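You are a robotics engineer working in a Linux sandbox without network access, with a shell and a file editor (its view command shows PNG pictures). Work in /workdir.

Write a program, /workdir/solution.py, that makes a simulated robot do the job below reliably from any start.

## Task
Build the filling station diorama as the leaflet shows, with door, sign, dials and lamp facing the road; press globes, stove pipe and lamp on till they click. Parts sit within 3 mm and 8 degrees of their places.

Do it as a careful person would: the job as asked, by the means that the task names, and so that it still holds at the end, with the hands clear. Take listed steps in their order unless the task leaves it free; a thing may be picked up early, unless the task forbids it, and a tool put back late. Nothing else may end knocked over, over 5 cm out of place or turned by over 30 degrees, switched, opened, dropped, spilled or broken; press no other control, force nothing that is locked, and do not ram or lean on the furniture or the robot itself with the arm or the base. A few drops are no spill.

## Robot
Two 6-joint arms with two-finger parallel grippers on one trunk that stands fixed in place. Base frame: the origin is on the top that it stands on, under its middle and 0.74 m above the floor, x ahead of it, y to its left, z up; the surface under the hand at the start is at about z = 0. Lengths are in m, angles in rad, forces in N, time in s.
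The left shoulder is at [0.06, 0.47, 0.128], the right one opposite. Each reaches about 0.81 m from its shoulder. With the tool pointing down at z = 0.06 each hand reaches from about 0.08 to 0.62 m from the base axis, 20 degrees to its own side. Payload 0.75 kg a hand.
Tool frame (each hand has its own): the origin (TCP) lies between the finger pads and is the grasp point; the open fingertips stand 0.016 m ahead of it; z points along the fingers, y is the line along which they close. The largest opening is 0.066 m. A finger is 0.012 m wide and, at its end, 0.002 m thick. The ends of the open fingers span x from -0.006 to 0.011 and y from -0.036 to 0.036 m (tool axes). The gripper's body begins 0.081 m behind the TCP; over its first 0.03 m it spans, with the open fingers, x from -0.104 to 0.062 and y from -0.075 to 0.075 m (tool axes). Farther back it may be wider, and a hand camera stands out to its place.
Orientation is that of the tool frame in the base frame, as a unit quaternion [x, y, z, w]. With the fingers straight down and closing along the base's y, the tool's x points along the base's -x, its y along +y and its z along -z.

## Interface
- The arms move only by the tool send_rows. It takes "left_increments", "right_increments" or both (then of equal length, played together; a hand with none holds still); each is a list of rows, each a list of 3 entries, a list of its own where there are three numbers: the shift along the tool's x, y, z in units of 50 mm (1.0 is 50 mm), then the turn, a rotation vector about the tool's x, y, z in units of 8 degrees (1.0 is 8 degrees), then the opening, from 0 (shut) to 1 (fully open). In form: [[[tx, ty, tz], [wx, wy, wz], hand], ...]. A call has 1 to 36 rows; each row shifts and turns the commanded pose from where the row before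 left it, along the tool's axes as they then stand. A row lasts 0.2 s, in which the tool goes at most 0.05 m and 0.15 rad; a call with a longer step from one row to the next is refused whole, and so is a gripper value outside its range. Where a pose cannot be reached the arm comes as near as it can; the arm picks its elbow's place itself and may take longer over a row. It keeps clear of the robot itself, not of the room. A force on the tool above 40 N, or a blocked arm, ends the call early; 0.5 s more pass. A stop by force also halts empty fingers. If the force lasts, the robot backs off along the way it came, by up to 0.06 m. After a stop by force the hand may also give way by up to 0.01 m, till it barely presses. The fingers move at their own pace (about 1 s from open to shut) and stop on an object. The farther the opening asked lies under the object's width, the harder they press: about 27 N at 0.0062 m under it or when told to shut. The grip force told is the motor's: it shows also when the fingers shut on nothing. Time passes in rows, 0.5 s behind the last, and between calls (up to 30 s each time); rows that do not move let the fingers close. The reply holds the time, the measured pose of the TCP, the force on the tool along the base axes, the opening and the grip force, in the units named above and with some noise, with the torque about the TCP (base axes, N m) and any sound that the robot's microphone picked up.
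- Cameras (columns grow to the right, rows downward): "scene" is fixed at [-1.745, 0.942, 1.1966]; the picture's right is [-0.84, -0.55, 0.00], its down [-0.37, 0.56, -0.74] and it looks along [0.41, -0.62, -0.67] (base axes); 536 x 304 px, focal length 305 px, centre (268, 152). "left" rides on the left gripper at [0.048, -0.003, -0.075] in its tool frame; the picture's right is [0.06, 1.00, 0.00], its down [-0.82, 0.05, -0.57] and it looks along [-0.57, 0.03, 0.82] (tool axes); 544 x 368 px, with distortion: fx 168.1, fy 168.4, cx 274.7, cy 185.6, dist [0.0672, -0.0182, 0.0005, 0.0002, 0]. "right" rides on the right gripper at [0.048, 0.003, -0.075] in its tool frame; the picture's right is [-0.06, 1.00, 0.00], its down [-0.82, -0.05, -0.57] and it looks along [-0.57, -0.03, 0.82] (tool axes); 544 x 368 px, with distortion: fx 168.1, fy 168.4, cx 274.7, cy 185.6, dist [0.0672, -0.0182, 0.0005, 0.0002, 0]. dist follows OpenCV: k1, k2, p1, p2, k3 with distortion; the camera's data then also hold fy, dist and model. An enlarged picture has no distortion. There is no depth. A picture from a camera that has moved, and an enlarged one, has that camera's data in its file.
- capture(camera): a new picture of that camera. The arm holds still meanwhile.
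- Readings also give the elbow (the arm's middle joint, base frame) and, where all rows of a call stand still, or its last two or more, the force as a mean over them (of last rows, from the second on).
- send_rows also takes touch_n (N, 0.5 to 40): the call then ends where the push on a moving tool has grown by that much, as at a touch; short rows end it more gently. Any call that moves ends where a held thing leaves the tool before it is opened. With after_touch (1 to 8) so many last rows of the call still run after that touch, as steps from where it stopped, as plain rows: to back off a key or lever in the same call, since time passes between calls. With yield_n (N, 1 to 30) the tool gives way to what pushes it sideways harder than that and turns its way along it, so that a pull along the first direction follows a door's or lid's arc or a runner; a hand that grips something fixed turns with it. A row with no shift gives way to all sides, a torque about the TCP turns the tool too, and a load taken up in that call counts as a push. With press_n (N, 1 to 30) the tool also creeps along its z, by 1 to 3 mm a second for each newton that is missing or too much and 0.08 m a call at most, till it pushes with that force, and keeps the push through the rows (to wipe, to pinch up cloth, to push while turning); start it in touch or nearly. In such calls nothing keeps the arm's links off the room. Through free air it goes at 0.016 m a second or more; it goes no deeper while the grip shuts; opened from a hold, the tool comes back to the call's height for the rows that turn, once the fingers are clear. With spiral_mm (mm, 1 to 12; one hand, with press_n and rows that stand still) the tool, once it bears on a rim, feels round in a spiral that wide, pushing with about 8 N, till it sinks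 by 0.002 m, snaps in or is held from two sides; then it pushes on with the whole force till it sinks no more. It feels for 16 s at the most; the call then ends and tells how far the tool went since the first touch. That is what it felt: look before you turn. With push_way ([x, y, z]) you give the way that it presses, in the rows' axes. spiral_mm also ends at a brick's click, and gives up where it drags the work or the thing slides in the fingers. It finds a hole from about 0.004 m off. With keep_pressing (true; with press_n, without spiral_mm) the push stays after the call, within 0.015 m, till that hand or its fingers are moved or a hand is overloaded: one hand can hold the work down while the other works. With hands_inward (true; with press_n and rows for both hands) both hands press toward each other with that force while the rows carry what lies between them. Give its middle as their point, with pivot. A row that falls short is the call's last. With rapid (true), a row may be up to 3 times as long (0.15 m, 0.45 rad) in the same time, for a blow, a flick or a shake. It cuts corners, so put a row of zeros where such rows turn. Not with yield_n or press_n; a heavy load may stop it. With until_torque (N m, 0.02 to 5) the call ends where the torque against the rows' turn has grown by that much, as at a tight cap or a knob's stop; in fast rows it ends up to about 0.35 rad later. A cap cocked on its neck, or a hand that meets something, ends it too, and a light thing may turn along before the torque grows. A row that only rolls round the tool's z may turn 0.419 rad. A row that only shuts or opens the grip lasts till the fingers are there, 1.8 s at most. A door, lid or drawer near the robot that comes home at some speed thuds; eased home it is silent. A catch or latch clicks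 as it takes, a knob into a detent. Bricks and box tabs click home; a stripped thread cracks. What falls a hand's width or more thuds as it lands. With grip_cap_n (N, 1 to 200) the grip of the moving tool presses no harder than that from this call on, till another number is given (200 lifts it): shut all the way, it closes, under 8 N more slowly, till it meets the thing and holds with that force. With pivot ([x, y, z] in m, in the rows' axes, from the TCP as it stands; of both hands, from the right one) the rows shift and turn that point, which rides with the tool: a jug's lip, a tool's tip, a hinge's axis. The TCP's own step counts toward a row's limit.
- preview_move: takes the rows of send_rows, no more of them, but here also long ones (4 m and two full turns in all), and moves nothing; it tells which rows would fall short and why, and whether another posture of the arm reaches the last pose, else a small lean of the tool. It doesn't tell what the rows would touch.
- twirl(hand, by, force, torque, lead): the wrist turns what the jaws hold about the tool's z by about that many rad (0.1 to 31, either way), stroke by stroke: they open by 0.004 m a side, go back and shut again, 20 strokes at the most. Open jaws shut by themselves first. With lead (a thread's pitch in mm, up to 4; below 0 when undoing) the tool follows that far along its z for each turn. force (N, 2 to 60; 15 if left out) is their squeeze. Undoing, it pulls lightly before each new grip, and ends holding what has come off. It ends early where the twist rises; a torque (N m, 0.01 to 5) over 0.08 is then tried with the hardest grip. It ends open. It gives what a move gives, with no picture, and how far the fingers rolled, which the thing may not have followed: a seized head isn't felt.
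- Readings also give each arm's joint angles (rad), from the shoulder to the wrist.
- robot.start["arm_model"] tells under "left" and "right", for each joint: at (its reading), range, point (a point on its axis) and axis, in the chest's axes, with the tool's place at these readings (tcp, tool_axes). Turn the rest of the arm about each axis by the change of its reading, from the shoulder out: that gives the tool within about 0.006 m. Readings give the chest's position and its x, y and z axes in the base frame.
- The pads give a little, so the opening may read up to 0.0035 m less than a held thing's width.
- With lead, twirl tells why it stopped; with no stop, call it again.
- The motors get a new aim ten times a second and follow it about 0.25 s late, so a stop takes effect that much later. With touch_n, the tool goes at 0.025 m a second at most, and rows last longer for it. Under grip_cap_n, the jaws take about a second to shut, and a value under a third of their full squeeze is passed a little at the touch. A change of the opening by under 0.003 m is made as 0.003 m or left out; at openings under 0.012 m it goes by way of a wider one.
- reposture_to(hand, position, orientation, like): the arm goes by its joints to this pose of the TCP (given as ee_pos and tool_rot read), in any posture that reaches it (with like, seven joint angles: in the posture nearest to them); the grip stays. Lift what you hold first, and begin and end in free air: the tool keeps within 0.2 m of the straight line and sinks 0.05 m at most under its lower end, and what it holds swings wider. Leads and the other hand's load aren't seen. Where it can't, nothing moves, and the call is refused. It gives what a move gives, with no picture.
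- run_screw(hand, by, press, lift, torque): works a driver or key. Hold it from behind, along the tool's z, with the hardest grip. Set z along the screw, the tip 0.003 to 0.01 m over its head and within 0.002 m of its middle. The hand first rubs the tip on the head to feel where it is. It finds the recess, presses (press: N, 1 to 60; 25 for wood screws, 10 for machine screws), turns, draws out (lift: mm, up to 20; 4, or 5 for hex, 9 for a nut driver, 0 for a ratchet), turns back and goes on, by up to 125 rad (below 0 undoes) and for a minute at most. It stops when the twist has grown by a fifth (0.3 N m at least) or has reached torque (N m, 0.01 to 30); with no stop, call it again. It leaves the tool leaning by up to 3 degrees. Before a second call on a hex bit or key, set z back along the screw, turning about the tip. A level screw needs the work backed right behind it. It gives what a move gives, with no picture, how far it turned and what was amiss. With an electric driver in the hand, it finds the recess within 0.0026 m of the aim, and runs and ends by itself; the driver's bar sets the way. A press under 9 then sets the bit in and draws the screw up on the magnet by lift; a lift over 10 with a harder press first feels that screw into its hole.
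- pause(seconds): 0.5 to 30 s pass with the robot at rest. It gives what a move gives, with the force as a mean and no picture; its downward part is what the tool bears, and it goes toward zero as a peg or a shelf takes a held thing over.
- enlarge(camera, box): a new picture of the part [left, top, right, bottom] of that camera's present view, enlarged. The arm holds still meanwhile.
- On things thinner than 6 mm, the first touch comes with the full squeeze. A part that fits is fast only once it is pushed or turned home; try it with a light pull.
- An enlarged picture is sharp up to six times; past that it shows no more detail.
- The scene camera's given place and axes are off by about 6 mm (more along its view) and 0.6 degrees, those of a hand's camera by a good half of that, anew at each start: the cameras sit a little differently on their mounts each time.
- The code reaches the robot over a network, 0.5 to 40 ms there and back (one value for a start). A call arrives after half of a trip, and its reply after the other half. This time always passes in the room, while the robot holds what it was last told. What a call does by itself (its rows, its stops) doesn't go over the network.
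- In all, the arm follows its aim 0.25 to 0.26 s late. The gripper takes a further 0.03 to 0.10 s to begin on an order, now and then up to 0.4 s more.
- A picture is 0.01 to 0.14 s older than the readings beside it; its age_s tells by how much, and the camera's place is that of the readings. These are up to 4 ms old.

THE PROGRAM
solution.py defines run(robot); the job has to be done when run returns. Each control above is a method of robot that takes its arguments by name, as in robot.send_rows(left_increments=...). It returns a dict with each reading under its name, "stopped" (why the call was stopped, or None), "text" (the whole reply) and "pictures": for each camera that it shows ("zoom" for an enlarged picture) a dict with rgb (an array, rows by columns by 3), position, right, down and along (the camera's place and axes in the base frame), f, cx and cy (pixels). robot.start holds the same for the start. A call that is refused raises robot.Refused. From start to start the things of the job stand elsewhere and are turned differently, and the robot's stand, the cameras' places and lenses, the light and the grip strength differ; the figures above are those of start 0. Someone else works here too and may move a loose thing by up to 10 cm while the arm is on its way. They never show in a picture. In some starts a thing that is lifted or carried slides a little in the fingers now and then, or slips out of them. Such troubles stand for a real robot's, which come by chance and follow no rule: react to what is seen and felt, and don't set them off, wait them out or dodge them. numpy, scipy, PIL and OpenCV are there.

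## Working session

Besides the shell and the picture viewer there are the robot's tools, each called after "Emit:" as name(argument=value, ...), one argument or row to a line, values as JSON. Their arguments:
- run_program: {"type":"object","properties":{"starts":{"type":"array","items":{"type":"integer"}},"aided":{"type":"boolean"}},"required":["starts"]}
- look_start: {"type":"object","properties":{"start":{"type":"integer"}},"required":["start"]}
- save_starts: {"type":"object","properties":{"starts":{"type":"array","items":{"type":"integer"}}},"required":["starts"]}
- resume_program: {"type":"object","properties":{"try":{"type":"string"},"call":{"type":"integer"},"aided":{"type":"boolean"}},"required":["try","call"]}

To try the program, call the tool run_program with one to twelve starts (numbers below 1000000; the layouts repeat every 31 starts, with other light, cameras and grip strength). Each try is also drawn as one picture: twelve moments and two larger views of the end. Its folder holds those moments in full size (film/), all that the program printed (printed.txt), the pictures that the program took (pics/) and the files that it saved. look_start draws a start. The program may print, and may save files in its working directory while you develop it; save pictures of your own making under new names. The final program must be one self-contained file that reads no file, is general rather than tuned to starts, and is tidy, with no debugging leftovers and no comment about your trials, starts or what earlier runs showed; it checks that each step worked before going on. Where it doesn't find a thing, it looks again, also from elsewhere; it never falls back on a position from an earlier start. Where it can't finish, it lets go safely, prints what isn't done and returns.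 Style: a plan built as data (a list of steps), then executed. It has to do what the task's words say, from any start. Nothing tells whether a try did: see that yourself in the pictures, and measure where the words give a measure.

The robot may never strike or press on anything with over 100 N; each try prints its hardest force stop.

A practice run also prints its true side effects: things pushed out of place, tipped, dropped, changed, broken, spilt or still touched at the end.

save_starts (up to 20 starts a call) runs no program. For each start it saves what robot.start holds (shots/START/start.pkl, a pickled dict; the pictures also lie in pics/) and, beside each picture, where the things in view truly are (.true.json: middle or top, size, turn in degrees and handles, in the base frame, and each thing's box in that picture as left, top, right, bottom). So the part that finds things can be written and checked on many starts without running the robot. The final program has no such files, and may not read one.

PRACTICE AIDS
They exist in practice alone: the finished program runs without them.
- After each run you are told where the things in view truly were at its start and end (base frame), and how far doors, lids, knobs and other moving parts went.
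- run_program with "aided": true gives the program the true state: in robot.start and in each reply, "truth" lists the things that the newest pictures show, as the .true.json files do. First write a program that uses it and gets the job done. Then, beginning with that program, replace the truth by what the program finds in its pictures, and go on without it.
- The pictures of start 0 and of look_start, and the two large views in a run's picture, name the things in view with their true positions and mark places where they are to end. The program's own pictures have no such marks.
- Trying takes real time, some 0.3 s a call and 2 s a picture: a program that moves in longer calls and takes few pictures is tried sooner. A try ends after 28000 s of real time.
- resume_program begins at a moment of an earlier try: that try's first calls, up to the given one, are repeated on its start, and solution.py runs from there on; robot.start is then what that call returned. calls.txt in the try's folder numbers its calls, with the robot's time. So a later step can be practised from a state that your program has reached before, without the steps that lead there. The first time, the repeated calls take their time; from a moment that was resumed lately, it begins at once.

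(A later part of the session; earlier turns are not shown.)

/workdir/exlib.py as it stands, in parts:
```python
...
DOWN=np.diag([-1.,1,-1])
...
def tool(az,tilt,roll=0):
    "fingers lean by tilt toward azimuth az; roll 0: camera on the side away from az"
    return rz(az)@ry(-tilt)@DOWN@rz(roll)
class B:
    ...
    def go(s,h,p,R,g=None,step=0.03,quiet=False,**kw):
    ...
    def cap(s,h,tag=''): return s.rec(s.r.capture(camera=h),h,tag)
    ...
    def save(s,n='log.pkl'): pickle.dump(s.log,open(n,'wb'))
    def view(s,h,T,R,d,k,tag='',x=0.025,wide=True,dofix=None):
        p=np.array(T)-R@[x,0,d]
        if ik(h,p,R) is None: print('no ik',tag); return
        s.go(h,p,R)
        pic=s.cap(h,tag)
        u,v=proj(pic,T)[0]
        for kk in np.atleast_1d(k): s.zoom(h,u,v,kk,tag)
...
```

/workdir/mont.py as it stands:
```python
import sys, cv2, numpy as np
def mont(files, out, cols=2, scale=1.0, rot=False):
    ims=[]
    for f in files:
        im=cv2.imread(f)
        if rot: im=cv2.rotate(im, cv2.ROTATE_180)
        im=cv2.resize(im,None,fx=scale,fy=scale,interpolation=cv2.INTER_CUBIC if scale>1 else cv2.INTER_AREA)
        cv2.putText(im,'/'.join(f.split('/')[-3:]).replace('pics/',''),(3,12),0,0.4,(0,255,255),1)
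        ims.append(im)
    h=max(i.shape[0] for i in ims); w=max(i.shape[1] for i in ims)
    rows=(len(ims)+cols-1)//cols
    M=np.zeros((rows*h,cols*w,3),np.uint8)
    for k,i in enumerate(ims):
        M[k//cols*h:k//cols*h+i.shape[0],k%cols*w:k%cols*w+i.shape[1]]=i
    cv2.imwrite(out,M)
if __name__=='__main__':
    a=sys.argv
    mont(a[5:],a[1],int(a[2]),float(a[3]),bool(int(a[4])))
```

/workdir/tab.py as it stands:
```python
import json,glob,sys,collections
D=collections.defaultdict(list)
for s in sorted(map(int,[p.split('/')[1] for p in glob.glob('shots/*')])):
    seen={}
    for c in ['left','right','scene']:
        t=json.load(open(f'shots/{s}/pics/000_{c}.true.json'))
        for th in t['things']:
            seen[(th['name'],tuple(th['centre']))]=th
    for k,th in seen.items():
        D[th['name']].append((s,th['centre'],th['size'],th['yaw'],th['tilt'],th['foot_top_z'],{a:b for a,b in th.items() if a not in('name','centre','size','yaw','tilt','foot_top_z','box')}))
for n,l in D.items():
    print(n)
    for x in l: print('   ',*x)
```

Emit:
run_program(
  starts=[2],
  aided=true,
)

```text
start 2: the program ran to its end; ended at 20 s after 25 calls; force stops 0; side effects: none; picture: runs/006_start2/film.png
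truly, at the start (base frame, m): shop counter middle [0.176, 0.4, 0.01], turned 7.0 degrees; brick back wall middle [0.427, 0.311, 0.047], turned -90.0 degrees; brick side wall middle [0.355, 0.336, 0.047], turned -90.0 degrees; brick side wall middle [0.283, 0.336, 0.047], turned -90.0 degrees; shop front middle [0.295, 0.216, 0.047], turned 0.0 degrees; flat roof middle [0.407, -0.259, 0.02], turned -88.0 degrees; garage sign middle [0.427, 0.201, 0.024], turned -90.0 degrees; pump island middle [0.286, -0.255, 0.019], turned 64.0 degrees; red petrol pump middle [0.2, -0.073, 0.04], turned -21.0 degrees; yellow petrol pump middle [0.176, -0.115, 0.04], turned 43.0 degrees; oil drum middle [0.22, -0.336, 0.025], turned -54.0 degrees; stove pipe middle [0.289, -0.374, 0.017], turned 165.0 degrees; pump globe middle [0.289, 0.162, 0.018], turned -11.0 degrees; street lamp middle [0.343, -0.398, 0.013], turned -85.0 degrees; diorama base middle [0.325, -0.009, 0.059], turned -90.0 degrees; blue project board middle [0.315, -0.009, 0.01], turned -90.0 degrees
truly, at the end (base frame, m): shop counter middle [0.176, 0.4, 0.01], turned 7.0 degrees; brick back wall middle [0.427, 0.311, 0.047], turned -90.0 degrees; brick side wall middle [0.355, 0.336, 0.047], turned -90.0 degrees; brick side wall middle [0.283, 0.336, 0.047], turned -90.0 degrees; shop front middle [0.295, 0.216, 0.047], turned 0.0 degrees; flat roof middle [0.407, -0.259, 0.02], turned -88.0 degrees; garage sign middle [0.427, 0.201, 0.024], turned -90.0 degrees; pump island middle [0.286, -0.255, 0.019], turned 64.0 degrees; red petrol pump middle [0.2, -0.073, 0.04], turned -21.0 degrees; yellow petrol pump middle [0.176, -0.115, 0.04], turned 43.0 degrees; picket fence middle [0.197, 0.196, 0.029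], turned -90.0 degrees; stove pipe middle [0.289, -0.374, 0.017], turned 165.0 degrees; pump globe middle [0.289, 0.162, 0.018], turned -11.0 degrees; street lamp middle [0.343, -0.398, 0.013], turned -85.0 degrees; diorama base middle [0.325, -0.009, 0.059], turned -90.0 degrees; blue project board middle [0.315, -0.009, 0.01], turned -90.0 degrees
ick back wall', 'centre': [0.427, 0.311, 0.047], 'size': [0.089, 0.005, 0.076], 'yaw': -90.0, 'tilt': 0, 'foot_top_z': [0.009, 0.085]}, {'name': 'brick side wall', 'centre': [0.355, 0.336, 0.047], 'size': [0.051, 0.005, 0.076], 'yaw': -90.0, 'tilt': 0, 'foot_top_z': [0.009, 0.085]}, {'name': 'brick side wall', 'centre': [0.283, 0.336, 0.047], 'size': [0.051, 0.005, 0.076], 'yaw': -90.0, 'tilt': 0, 'foot_top_z': [0.009, 0.085]}, {'name': 'shop front', 'centre': [0.295, 0.216, 0.047], 'size': [0.089, 0.005, 0.076], 'yaw': 0.0, 'tilt': 0, 'foot_top_z': [0.009, 0.085]}, {'name': 'flat roof', 'centre': [0.407, -0.259, 0.02], 'size': [0.12, 0.082, 0.022], 'yaw': -88.0, 'tilt': 0, 'foot_top_z': [0.009, 0.031]}, {'name': 'garage sign', 'centre': [0.427, 0.201, 0.024], 'size': [0.072, 0.005, 0.03], 'yaw': -90.0, 'tilt': 0, 'foot_top_z': [0.009, 0.039]}, {'name': 'pump island', 'centre': [0.286, -0.255, 0.019], 'size': [0.11, 0.03, 0.02], 'yaw': 64.0, 'tilt': 0, 'foot_top_z': [0.009, 0.029]}, {'name': 'red petrol pump', 'centre': [0.2, -0.073, 0.04], 'size': [0.022, 0.017, 0.061], 'yaw': -21.0, 'tilt': 0, 'foot_top_z': [0.009, 0.07]}, {'name': 'yellow petrol pump', 'centre': [0.176, -0.115, 0.04], 'size': [0.022, 0.017, 0.061], 'yaw': 43.0, 'tilt': 0, 'foot_top_z': [0.009, 0.07]}, {'name': 'pump globe', 'centre': [0.289, 0.162, 0.018], 'size': [0.02, 0.02, 0.027], 'yaw': -11.0, 'tilt': 80, 'foot_top_z': [0.006, 0.031]}, {'name': 'diorama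 base', 'centre': [0.325, -0.009, 0.059], 'size': [0.28, 0.18, 0.099], 'yaw': -90.0, 'tilt': 0, 'foot_top_z': [0.009, 0.108]}, {'name': 'diorama leaflet', 'centre': [0.587, -0.055, 0.133], 'size': [0.42, 0.193, 0.265], 'yaw': -90.0, 'tilt': 0, 'foot_top_z': [0.0, 0.265]}, {'name': 'blue project board', 'centre': [0.315, -0.009, 0.01], 'size': [0.78, 0.3, 0.02], 'yaw': -90.0, 'tilt': 0, 'foot_top_z': [0.0, 0.02]}]
right cmd [ 0.3  -0.15  0.3 ] err [-3.  -3.2 -0.4] [-0.21 -0.01 -0.11] None [-7.7, -2.5, -1.6]
left cmd [0.3  0.1  0.25] err [-2.1  1.   3.1] [ 0.    0.11 -0.34] None [-6.0, 9.8, -6.8]
left cmd [0.3  0.1  0.25] err [-1.6  0.4  3.6] [-0.11 -0.   -0.11] None [-4.3, 5.5, -1.9]
left cmd [0.3  0.1  0.25] err [-1.6  0.3  3.6] [-0.11 -0.   -0.11] None [-2.9, 5.3, -1.6]
left cmd [0.3  0.1  0.25] err [-0.7 -0.5  3.1] [-0.32 -0.16  0.  ] None [-0.8, 0.4, 2.7]
left cmd [0.3  0.1  0.25] err [-0.6 -0.5  2.9] [-0.16 -0.16  0.  ] None [-1.2, 0.7, 0.4]
left cmd [0.3  0.1  0.25] err [-0.6 -0.5  2.9] [-0.16 -0.16  0.  ] None [-1.2, 1.2, 0.6]
```

```bash
cd /workdir; ls runs/006_start2/ runs/006_start2/pics | tr '\n' ' '; cut -c1-200 runs/006_start2/printed.txt; python3 mont.py v/a.png 3 1.1 1 $(ls runs/006_start2/pics/*.png | grep -v 000_ | sed -n '2p;4p;6,30p' | head -12)
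```

```text
runs/006_start2/: calls.txt film film.png log.pkl pics printed.txt solution.py  runs/006_start2/pics: 000_left.json 000_left.png 000_right.json 000_right.png 000_scene.json 000_scene.png 003_right.json 003_right.png 004_zoom.json 004_zoom.png 007_right.json 007_right.png 008_zoom.json 008_zoom.png 010_right.json 010_right.png 011_zoom.json 011_zoom.png 015_right.json 015_right.png 018_right.json 018_right.png 019_zoom.json 019_zoom.png 020_left.json 020_left.png 023_right.json 023_right.png 026_right.json 026_right.png 027_zoom.json 027_zoom.png 028_left.json 028_left.png left cmd [0.3  0.35 0.25] err [ 0.4 -3.3  0.5] [-0.23  0.11 -0.11] None [6.0, -3.5, 2.9]
right cmd [ 0.47 -0.13  0.31] err [-2.   1.1 -1.6] [ 0.04  0.63 -0.11] None [-6.9, -7.7, -4.5]
right cmd [ 0.42 -0.13  0.25] err [ 1.2  2.1 -6.4] [-0.61  0.74 -0.34] None [8.7, 12.5, 3.0]
right cmd [ 0.39 -0.13  0.2 ] err [ 0.1  1.3 -3.5] [-0.54  0.74 -0.2 ] None [6.5, 11.5, 0.6]
[{'name': 'shop counter', 'centre': [0.176, 0.4, 0.01], 'size': [0.046, 0.02, 0.03], 'yaw': 7.0, 'tilt': 88, 'foot_top_z': [-0.001, 0.02]}, {'name': 'brick back wall', 'centre': [0.427, 0.311, 0.047],
[{'name': 'shop counter', 'centre': [0.176, 0.4, 0.01], 'size': [0.046, 0.02, 0.03], 'yaw': 7.0, 'tilt': 88, 'foot_top_z': [-0.001, 0.02]}, {'name': 'brick back wall', 'centre': [0.427, 0.311, 0.047],
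right cmd [ 0.3  -0.15  0.3 ] err [-3.  -3.2 -0.4] [-0.21 -0.01 -0.11] None [-7.7, -2.5, -1.6]
left cmd [0.3  0.1  0.25] err [-2.1  1.   3.1] [ 0.    0.11 -0.34] None [-6.0, 9.8, -6.8]
left cmd [0.3  0.1  0.25] err [-1.6  0.4  3.6] [-0.11 -0.   -0.11] None [-4.3, 5.5, -1.9]
left cmd [0.3  0.1  0.25] err [-1.6  0.3  3.6] [-0.11 -0.   -0.11] None [-2.9, 5.3, -1.6]
left cmd [0.3  0.1  0.25] err [-0.7 -0.5  3.1] [-0.32 -0.16  0.  ] None [-0.8, 0.4, 2.7]
left cmd [0.3  0.1  0.25] err [-0.6 -0.5  2.9] [-0.16 -0.16  0.  ] None [-1.2, 0.7, 0.4]
left cmd [0.3  0.1  0.25] err [-0.6 -0.5  2.9] [-0.16 -0.16  0.  ] None [-1.2, 1.2, 0.6]
```

View /workdir/v/a.png

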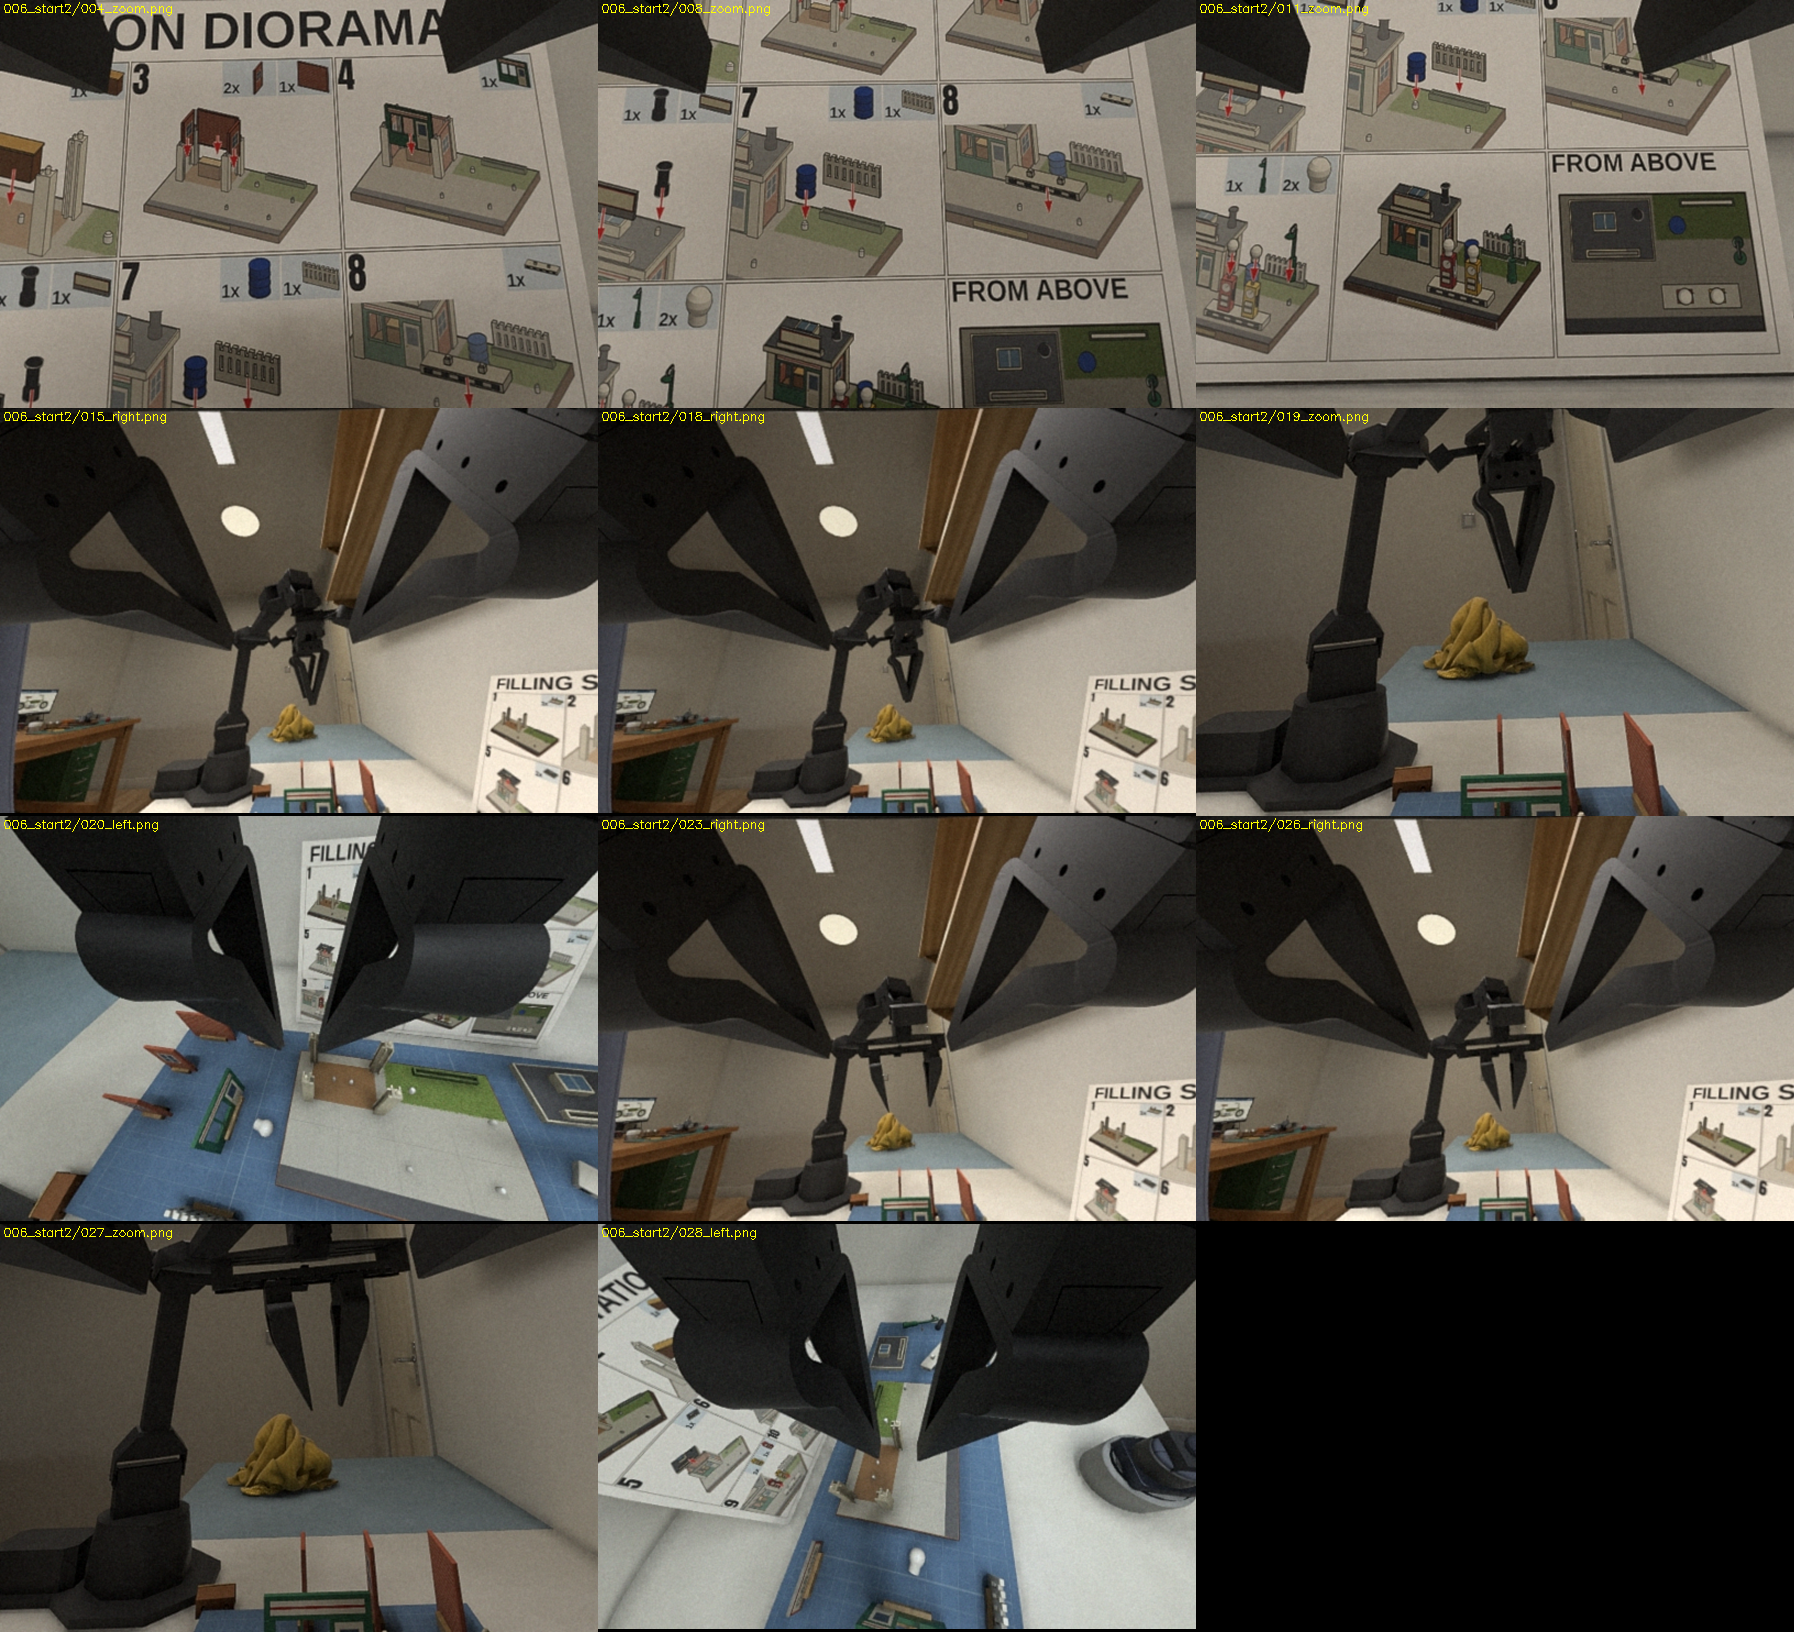

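```bash
cd /workdir
python3 - <<'E'
import cv2,numpy as np
for s in range(31):
    r=[]
    for h in('left','right'):
        im=cv2.imread(f'/workdir/shots/{s}/pics/000_{h}.png'); g=cv2.cvtColor(im,cv2.COLOR_BGR2GRAY).astype(float)
        gx=np.hypot(cv2.Sobel(g,-1,1,0),cv2.Sobel(g,-1,0,1)); gb=cv2.GaussianBlur(g,(0,0),1.5); gy=np.hypot(cv2.Sobel(gb,-1,1,0),cv2.Sobel(gb,-1,0,1))
        noise=np.median(np.abs(g-cv2.blur(g,(3,3)))[g>60])
        r.append('%s sharp %.2f noise %.1f p90 %s'%(h,np.percentile(gx,99.7)/np.percentile(gy,99.7),noise,np.percentile(im.reshape(-1,3),85,axis=0)[::-1]))
    print(s,*r)
E
```

```text
0 left sharp 1.66 noise 0.6 p90 [202. 184. 163.] right sharp 1.70 noise 1.0 p90 [180. 165. 144.]
1 left sharp 1.68 noise 1.6 p90 [198. 190. 174.] right sharp 1.63 noise 1.6 p90 [212. 196. 173.]
2 left sharp 1.98 noise 1.7 p90 [169. 170. 160.] right sharp 1.94 noise 1.7 p90 [194. 184. 169.]
3 left sharp 2.23 noise 1.1 p90 [177. 162. 145.] right sharp 2.05 noise 1.2 p90 [162. 158. 146.]
4 left sharp 1.83 noise 1.2 p90 [214. 207. 189.] right sharp 1.71 noise 1.2 p90 [198. 187. 170.]
5 left sharp 2.20 noise 0.9 p90 [180. 172. 156.] right sharp 1.90 noise 0.8 p90 [136. 126. 114.]
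6 left sharp 1.84 noise 0.7 p90 [212. 203. 184.] right sharp 1.92 noise 1.0 p90 [186. 176. 159.]
7 left sharp 1.92 noise 1.7 p90 [219. 212. 199.] right sharp 1.57 noise 0.7 p90 [173. 170. 159.]
8 left sharp 1.78 noise 1.4 p90 [211. 203. 181.] right sharp 1.72 noise 1.0 p90 [214. 200. 179.]
9 left sharp 1.77 noise 1.2 p90 [218. 214. 197.] right sharp 1.90 noise 1.1 p90 [195. 187. 168.]
10 left sharp 1.69 noise 1.0 p90 [197. 181. 160.] right sharp 1.56 noise 0.9 p90 [170. 157. 140.]
11 left sharp 1.97 noise 0.8 p90 [193. 171. 151.] right sharp 1.50 noise 0.9 p90 [183. 169. 150.]
12 left sharp 1.93 noise 0.8 p90 [211. 204. 184.] right sharp 1.75 noise 0.9 p90 [254. 245. 221.]
13 left sharp 1.81 noise 0.9 p90 [206. 195. 178.] right sharp 2.27 noise 1.9 p90 [201. 188. 172.]
14 left sharp 2.32 noise 1.0 p90 [217. 196. 171.] right sharp 1.55 noise 1.0 p90 [186. 171. 150.]
15 left sharp 1.55 noise 1.2 p90 [212. 203. 187.] right sharp 1.60 noise 0.7 p90 [206. 200. 188.]
16 left sharp 1.99 noise 1.0 p90 [201. 175. 149.] right sharp 2.06 noise 1.8 p90 [174. 165. 147.]
17 left sharp 2.03 noise 0.7 p90 [199. 182. 164.] right sharp 2.20 noise 1.0 p90 [174. 170. 160.]
18 left sharp 1.65 noise 1.0 p90 [187. 178. 159.] right sharp 1.92 noise 0.9 p90 [172. 164. 145.]
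19 left sharp 1.86 noise 1.4 p90 [195. 179. 161.] right sharp 1.99 noise 0.8 p90 [181. 171. 157.]
20 left sharp 1.74 noise 0.8 p90 [182. 171. 152.] right sharp 1.59 noise 1.1 p90 [206. 192. 171.]
21 left sharp 1.76 noise 1.2 p90 [206. 208. 193.] right sharp 2.14 noise 1.3 p90 [249. 237. 213.]
22 left sharp 1.64 noise 1.2 p90 [224. 202. 179.] right sharp 1.68 noise 0.7 p90 [199. 187. 172.]
23 left sharp 2.08 noise 1.4 p90 [163. 156. 137.] right sharp 1.74 noise 0.7 p90 [144. 138. 126.]
24 left sharp 1.80 noise 0.8 p90 [211. 205. 188.] right sharp 1.65 noise 0.7 p90 [191. 181. 166.]
25 left sharp 1.64 noise 0.7 p90 [240. 237. 220.] right sharp 1.95 noise 1.7 p90 [188. 181. 172.]
26 left sharp 1.76 noise 1.1 p90 [206. 201. 184.] right sharp 1.90 noise 1.1 p90 [186. 184. 168.]
27 left sharp 2.13 noise 1.3 p90 [228. 221. 206.] right sharp 1.87 noise 0.8 p90 [186. 177. 162.]
28 left sharp 1.61 noise 1.7 p90 [216. 202. 183.] right sharp 1.52 noise 1.2 p90 [190. 181. 169.]
29 left sharp 2.13 noise 0.9 p90 [213. 192. 166.] right sharp 1.93 noise 1.2 p90 [185. 171. 150.]
30 left sharp 2.09 noise 1.0 p90 [228. 210. 185.] right sharp 1.85 noise 0.7 p90 [201. 187. 169.]
```

```bash
cd /workdir; cp exlib.py solution.py; cat >> solution.py <<'E'
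def run(robot):
    b=B(robot)
    def V(h,T,az,tilt,k,tag,zmin=0.135,roll=0,dmin=0.06):
        R=tool(az,tilt,roll)
        d=dmin
        while (np.array(T)-R@[0.025,0,d])[2]<zmin or (np.array(T)-R@[0.025,0,d]+R@[0.062,0,-0.09])[2]<zmin: d+=0.005
        b.view(h,T,R,d,k,tag)
    b.go('right',[0.3,-0.35,0.25],DOWN)
    L='left'
    V(L,[0.42,0.06,0.06],-45,15,[2.0],'shop',zmin=0.15)
    V(L,[0.39,0.11,0.1],-45,15,[5],'post',zmin=0.14)
    V(L,[0.42,0.06,0.06],-20,45,[2.0],'shop')
    V(L,[0.42,0.06,0.06],-80,45,[2.0],'shop')
    V(L,[0.477,0.201,0.024],-20,45,[3],'sign')
    V(L,[0.477,0.311,0.047],-20,45,[2.5],'back')
    V(L,[0.333,0.336,0.047],0,45,[3],'side')
    V(L,[0.333,0.336,0.047],-60,15,[3],'side')
    V(L,[0.345,0.216,0.047],-90,50,[2.5],'front')
    V(L,[0.345,0.216,0.047],-20,10,[2.5],'front')
    V(L,[0.247,0.196,0.029],-20,45,[3],'fence',zmin=0.11)
    V(L,[0.248,0.279,0.024],-20,45,[5],'counter',zmin=0.11)
    V(L,[0.248,0.279,0.024],-100,45,[5],'counter',zmin=0.11)
    V(L,[0.343,0.16,0.018],-60,10,[6],'globe')
    V(L,[0.343,0.16,0.018],-30,45,[6],'globe')
    b.go('left',[0.25,0.35,0.25],DOWN)
    L='right'
    V(L,[0.375,-0.06,0.03],45,15,[1.5],'base',zmin=0.15)
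    V(L,[0.43,-0.09,0.03],30,15,[3],'grass')
    V(L,[0.33,-0.07,0.03],30,15,[3],'ipegs')
    V(L,[0.4,-0.07,0.03],80,55,[2,6],'baseside')
    V(L,[0.42,0.06,0.06],80,50,[2.2],'shop')
    V(L,[0.36,-0.05,0.03],20,55,[1.6],'basefront')
    V(L,[0.473,-0.238,0.02],30,10,[2.3],'roof',zmin=0.12)
    V(L,[0.473,-0.238,0.02],20,50,[2.6],'roof',zmin=0.12)
    V(L,[0.473,-0.238,0.02],80,55,[2.6],'roof',zmin=0.12)
    V(L,[0.36,-0.254,0.02],30,10,[2.3],'island',zmin=0.12)
    V(L,[0.36,-0.254,0.02],50,50,[2.6],'island',zmin=0.12)
    V(L,[0.222,-0.204,0.04],30,50,[3.2],'red',zmin=0.11)
    V(L,[0.222,-0.204,0.04],110,50,[3.2],'red',zmin=0.11)
    V(L,[0.307,-0.242,0.04],50,50,[3.2],'yellow',zmin=0.11)
    V(L,[0.344,-0.354,0.025],20,50,[5],'drum',zmin=0.1)
    V(L,[0.218,-0.409,0.008],20,0,[4],'pipe',zmin=0.09)
    b.go('right',[0.35,-0.4,0.2],DOWN); b.cap('right')
    b.save()
E
```

```text
(no output)
```

Emit:
run_program(
  starts=[17],
  aided=true,
)

```text
start 17: the program ran to its end; ended at 70 s after 98 calls; force stops 0; side effects: none; picture: runs/007_start17/film.png
truly, at the start (base frame, m): shop counter middle [0.248, 0.279, 0.024], turned -108.0 degrees; brick back wall middle [0.477, 0.311, 0.047], turned -90.0 degrees; brick side wall middle [0.405, 0.336, 0.047], turned -90.0 degrees; brick side wall middle [0.333, 0.336, 0.047], turned -90.0 degrees; shop front middle [0.345, 0.216, 0.047], turned 0.0 degrees; flat roof middle [0.473, -0.238, 0.02], turned -87.0 degrees; garage sign middle [0.477, 0.201, 0.024], turned -90.0 degrees; pump island middle [0.36, -0.254, 0.019], turned 86.0 degrees; red petrol pump middle [0.222, -0.204, 0.04], turned 117.0 degrees; yellow petrol pump middle [0.307, -0.242, 0.04], turned -128.0 degrees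; oil drum middle [0.344, -0.354, 0.025], turned 160.0 degrees; picket fence middle [0.247, 0.196, 0.029], turned -90.0 degrees; stove pipe middle [0.218, -0.409, 0.008], turned -96.0 degrees; pump globe middle [0.433, 0.212, 0.018], turned -105.0 degrees; pump globe middle [0.343, 0.16, 0.018], turned 121.0 degrees; diorama base middle [0.375, -0.009, 0.059], turned -90.0 degrees
truly, at the end (base frame, m): shop counter middle [0.248, 0.279, 0.024], turned -108.0 degrees; brick back wall middle [0.477, 0.311, 0.047], turned -90.0 degrees; brick side wall middle [0.405, 0.336, 0.047], turned -90.0 degrees; brick side wall middle [0.333, 0.336, 0.047], turned -90.0 degrees; shop front middle [0.345, 0.216, 0.047], turned 0.0 degrees; flat roof middle [0.473, -0.238, 0.02], turned -87.0 degrees; garage sign middle [0.477, 0.201, 0.024], turned -90.0 degrees; pump island middle [0.36, -0.254, 0.019], turned 86.0 degrees; red petrol pump middle [0.222, -0.204, 0.04], turned 117.0 degrees; yellow petrol pump middle [0.307, -0.242, 0.04], turned -128.0 degrees; oil drum middle [0.344, -0.354, 0.025], turned 160.0 degrees; picket fence middle [0.247, 0.196, 0.029], turned -90.0 degrees; stove pipe middle [0.218, -0.409, 0.008], turned -96.0 degrees; pump globe middle [0.433, 0.212, 0.018], turned -105.0 degrees; pump globe middle [0.343, 0.16, 0.018], turned 121.0 degrees; street lamp middle [0.518, -0.368, 0.013], turned -8.0 degrees
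g, up to 28 N
chest position: [0.0002, 0.0, 0.128]
chest axes: [[1.0, 0.0, 0.0], [0.0, 1.0, 0.0], [0.0, 0.0, 1.0]]
right cmd [ 0.2375 -0.2465  0.1106] err [-4.2  0.9 -0.6] [-0.76 -0.27  0.53] None [-6.9, -1.9, 0.2]
right cmd [ 0.2779 -0.2766  0.1106] err [-2.5  5.2 -0.2] [-0.41  0.09  1.23] None [5.8, 3.1, 0.8]
right cmd [ 0.2943 -0.3721  0.102 ] err [-3.2 21.9  1.9] [ 0.48 -0.14  7.79] None [9.0, -4.4, -2.0]
time: 67.0
left_ee_pos: [0.247, 0.3504, 0.2486]
left_tool_rot: [-0.001, 1.0, -0.007, 0.001]
left_wrist_force: [-0.4, -0.1, -0.9]
left_torque: [0.0, -0.04, 0.0]
left_finger_gap: 0.066
left_grasp_force: 0.0
left_joint angles: [0.559, -0.456, 0.0, 1.944, 0.01, 1.646, 0.562]
left_elbow: [-0.0069, 0.5121, 0.4241]
right_ee_pos: [0.2911, -0.3502, 0.1039]
right_tool_rot: [-0.216, 0.879, 0.105, 0.412]
right_wrist_force: [9.0, -4.4, -2.0]
right_torque: [1.69, 0.7, -1.18]
right_finger_gap: 0.066
right_grasp_force: 0.2
right_joint angles: [0.464, -0.681, 0.0, 2.841, -2.957, -0.105, 2.948]
right_elbow: [-0.067, -0.5339, 0.399]
right hand out of reach, approached as far as the arm can: row 5 (row 5: joint 4, 6 at its end (1 is at the shoulder); short by 0.017 m and 0.105 rad)
right joints allow a turn about the tool's z of: [0.175, -6.109]
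chest position: [0.0002, 0.0, 0.128]
chest axes: [[1.0, 0.0, 0.0], [0.0, 1.0, 0.0], [0.0, 0.0, 1.0]]
right cmd [ 0.2415 -0.4004  0.093 ] err [11.  10.6  1.3] [  7.65 -10.32   1.46] None [-5.2, -0.5, -3.7]
right cmd [ 0.35 -0.4   0.2 ] err [-78.3   5.3 -79.9] [  6.11 -11.42  17.3 ] None [-5.4, -0.4, -4.2]
time: 70.0
left_ee_pos: [0.247, 0.3504, 0.2486]
left_tool_rot: [-0.001, 1.0, -0.007, 0.001]
left_wrist_force: [-0.9, -0.2, -1.1]
left_torque: [-0.02, -0.03, 0.01]
left_finger_gap: 0.066
left_grasp_force: 0.2
left_joint angles: [0.559, -0.456, 0.0, 1.944, 0.012, 1.646, 0.562]
left_elbow: [-0.0069, 0.5121, 0.4241]
right_ee_pos: [0.2717, -0.3947, 0.1201]
right_tool_rot: [-0.15, 0.982, 0.053, 0.099]
right_wrist_force: [-5.4, -0.4, -4.2]
right_torque: [-0.02, -0.3, 0.03]
right_finger_gap: 0.066
right_grasp_force: 0.1
right_joint angles: [0.267, -0.527, 0.0, 2.447, -3.044, -1.014, 3.061]
right_elbow: [-0.036, -0.4961, 0.4171]
right hand out of reach, approached as far as the arm can: row 2 (row 2: joint 4, 6 at its end (1 is at the shoulder); short by 0.017 m and 0.052 rad)
right joints allow a turn about the tool's z of: [0.0, -6.109]
chest position: [0.0002, 0.0, 0.128]
chest axes: [[1.0, 0.0, 0.0], [0.0, 1.0, 0.0], [0.0, 0.0, 1.0]]
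```

```bash
cd /workdir; ls runs
```

```text
002_start1
004_start14
005_start14
006_start2
007_start17
```

```bash
cd /workdir; grep -n -i -E "reach|no ik|up to|clear" runs/007_start17/printed.txt | cut -c1-250; cat > show.py <<'E'
import pickle,sys,cv2,numpy as np
def sheet(ims,labels,out,cols,scale):
    o=[]
    for im,l in zip(ims,labels):
        im=cv2.resize(im,None,fx=scale,fy=scale,interpolation=cv2.INTER_CUBIC if scale>1 else cv2.INTER_AREA)
        cv2.putText(im,str(l),(3,14),0,0.5,(0,255,255),1); o.append(im)
    h=max(i.shape[0] for i in o); w=max(i.shape[1] for i in o)
    M=np.zeros(((len(o)+cols-1)//cols*h,cols*w,3),np.uint8)
    for k,i in enumerate(o): M[k//cols*h:k//cols*h+i.shape[0],k%cols*w:k%cols*w+i.shape[1]]=i
    cv2.imwrite(out,M)
if __name__=='__main__':
    L=pickle.load(open(sys.argv[1],'rb')); idx=eval(sys.argv[2])
    sheet([np.ascontiguousarray(L[i]['pic']['rgb'][::-1,::-1,::-1]) for i in idx],[f"{i} {L[i]['tag']}" for i in idx],'v/a.png',int(sys.argv[3]),float(sys.argv[4]))
E
python3 -c "
import pickle
L=pickle.load(open('runs/007_start17/log.pkl','rb'))
print([(i,l['tag']) for i,l in enumerate(L) if 'dist' not in l['pic']])"; python3 show.py runs/007_start17/log.pkl "[1,3,5,7,9,11,13,15,17]" 3 1.2
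```

```text
41:right hand out of reach, approached as far as the arm can: row 4 (row 4: the arm can't take that pose from this posture; short by 0.006 m and 0.035 rad)
88:right hand out of reach, approached as far as the arm can: row 3 (row 3: the arm can't take that pose from this posture; short by 0.007 m and 0.017 rad)
90:the right upper arm leant on something, up to 28 N
113:right hand out of reach, approached as far as the arm can: row 5 (row 5: joint 4, 6 at its end (1 is at the shoulder); short by 0.017 m and 0.105 rad)
136:right hand out of reach, approached as far as the arm can: row 2 (row 2: joint 4, 6 at its end (1 is at the shoulder); short by 0.017 m and 0.052 rad)
[(1, 'shop'), (3, 'post'), (5, 'shop'), (7, 'shop'), (9, 'sign'), (11, 'back'), (13, 'side'), (15, 'side'), (17, 'front'), (19, 'front'), (21, 'fence'), (23, 'counter'), (25, 'counter'), (27, 'globe'), (29, 'globe'), (31, 'base'), (33, 'grass'), (35, 'ipegs'), (37, 'baseside'), (38, 'baseside'), (40, 'shop'), (42, 'basefront'), (44, 'roof'), (46, 'roof'), (48, 'roof'), (50, 'island'), (52, 'island'), (54, 'red'), (56, 'red'), (58, 'yellow'), (60, 'drum'), (62, 'pipe')]
```

View /workdir/v/a.png

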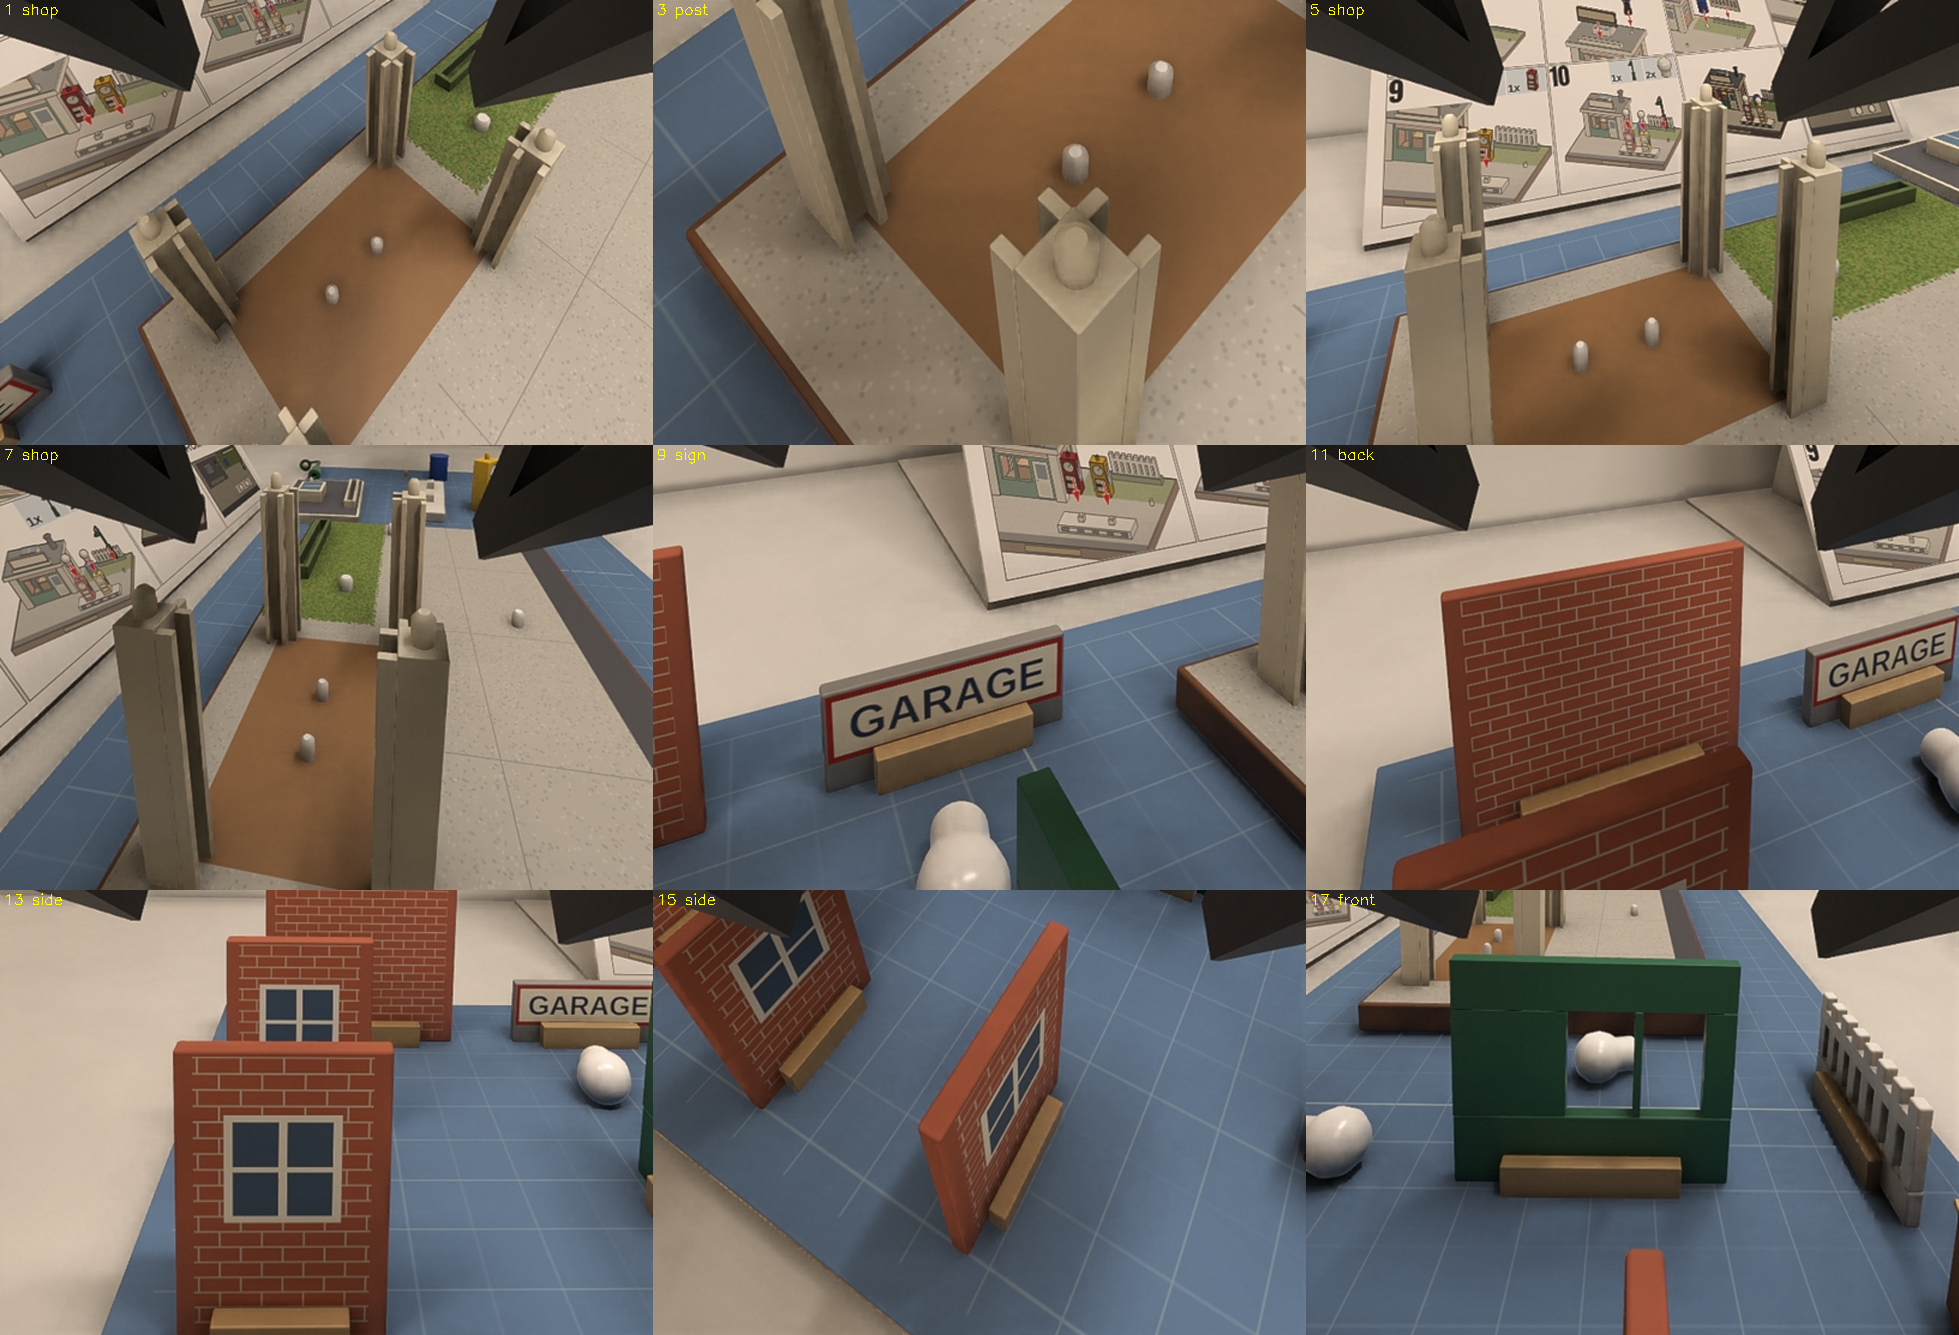

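```bash
cd /workdir; python3 show.py runs/007_start17/log.pkl "[19,21,23,25,27,29,31,33,35,37,38,42]" 3 1.15; cp v/a.png v/b.png;  python3 show.py runs/007_start17/log.pkl "[44,46,48,50,52,54,56,58,60,62,63]" 3 1.15; sed -n 60,92p runs/007_start17/printed.txt | grep -E "cmd|joint ang|elbow|leant"
```

```text
right_joint angles: [0.01, -0.363, 0.0, 2.667, -1.716, -0.763, 1.103]
right_elbow: [0.009, -0.4709, 0.4301]
right cmd [ 0.1828 -0.2266  0.1106] err [ 80.8 -60.4   3.5] [ 3.23 -2.48 12.61] None [6.0, -3.6, 3.7]
left_joint angles: [0.559, -0.457, 0.0, 1.944, 0.01, 1.644, 0.562]
left_elbow: [-0.0069, 0.5121, 0.4241]
right_joint angles: [0.695, -0.649, 0.0, 2.827, -1.984, -0.058, 1.97]
right_elbow: [-0.043, -0.556, 0.4031]
the right upper arm leant on something, up to 28 N
```

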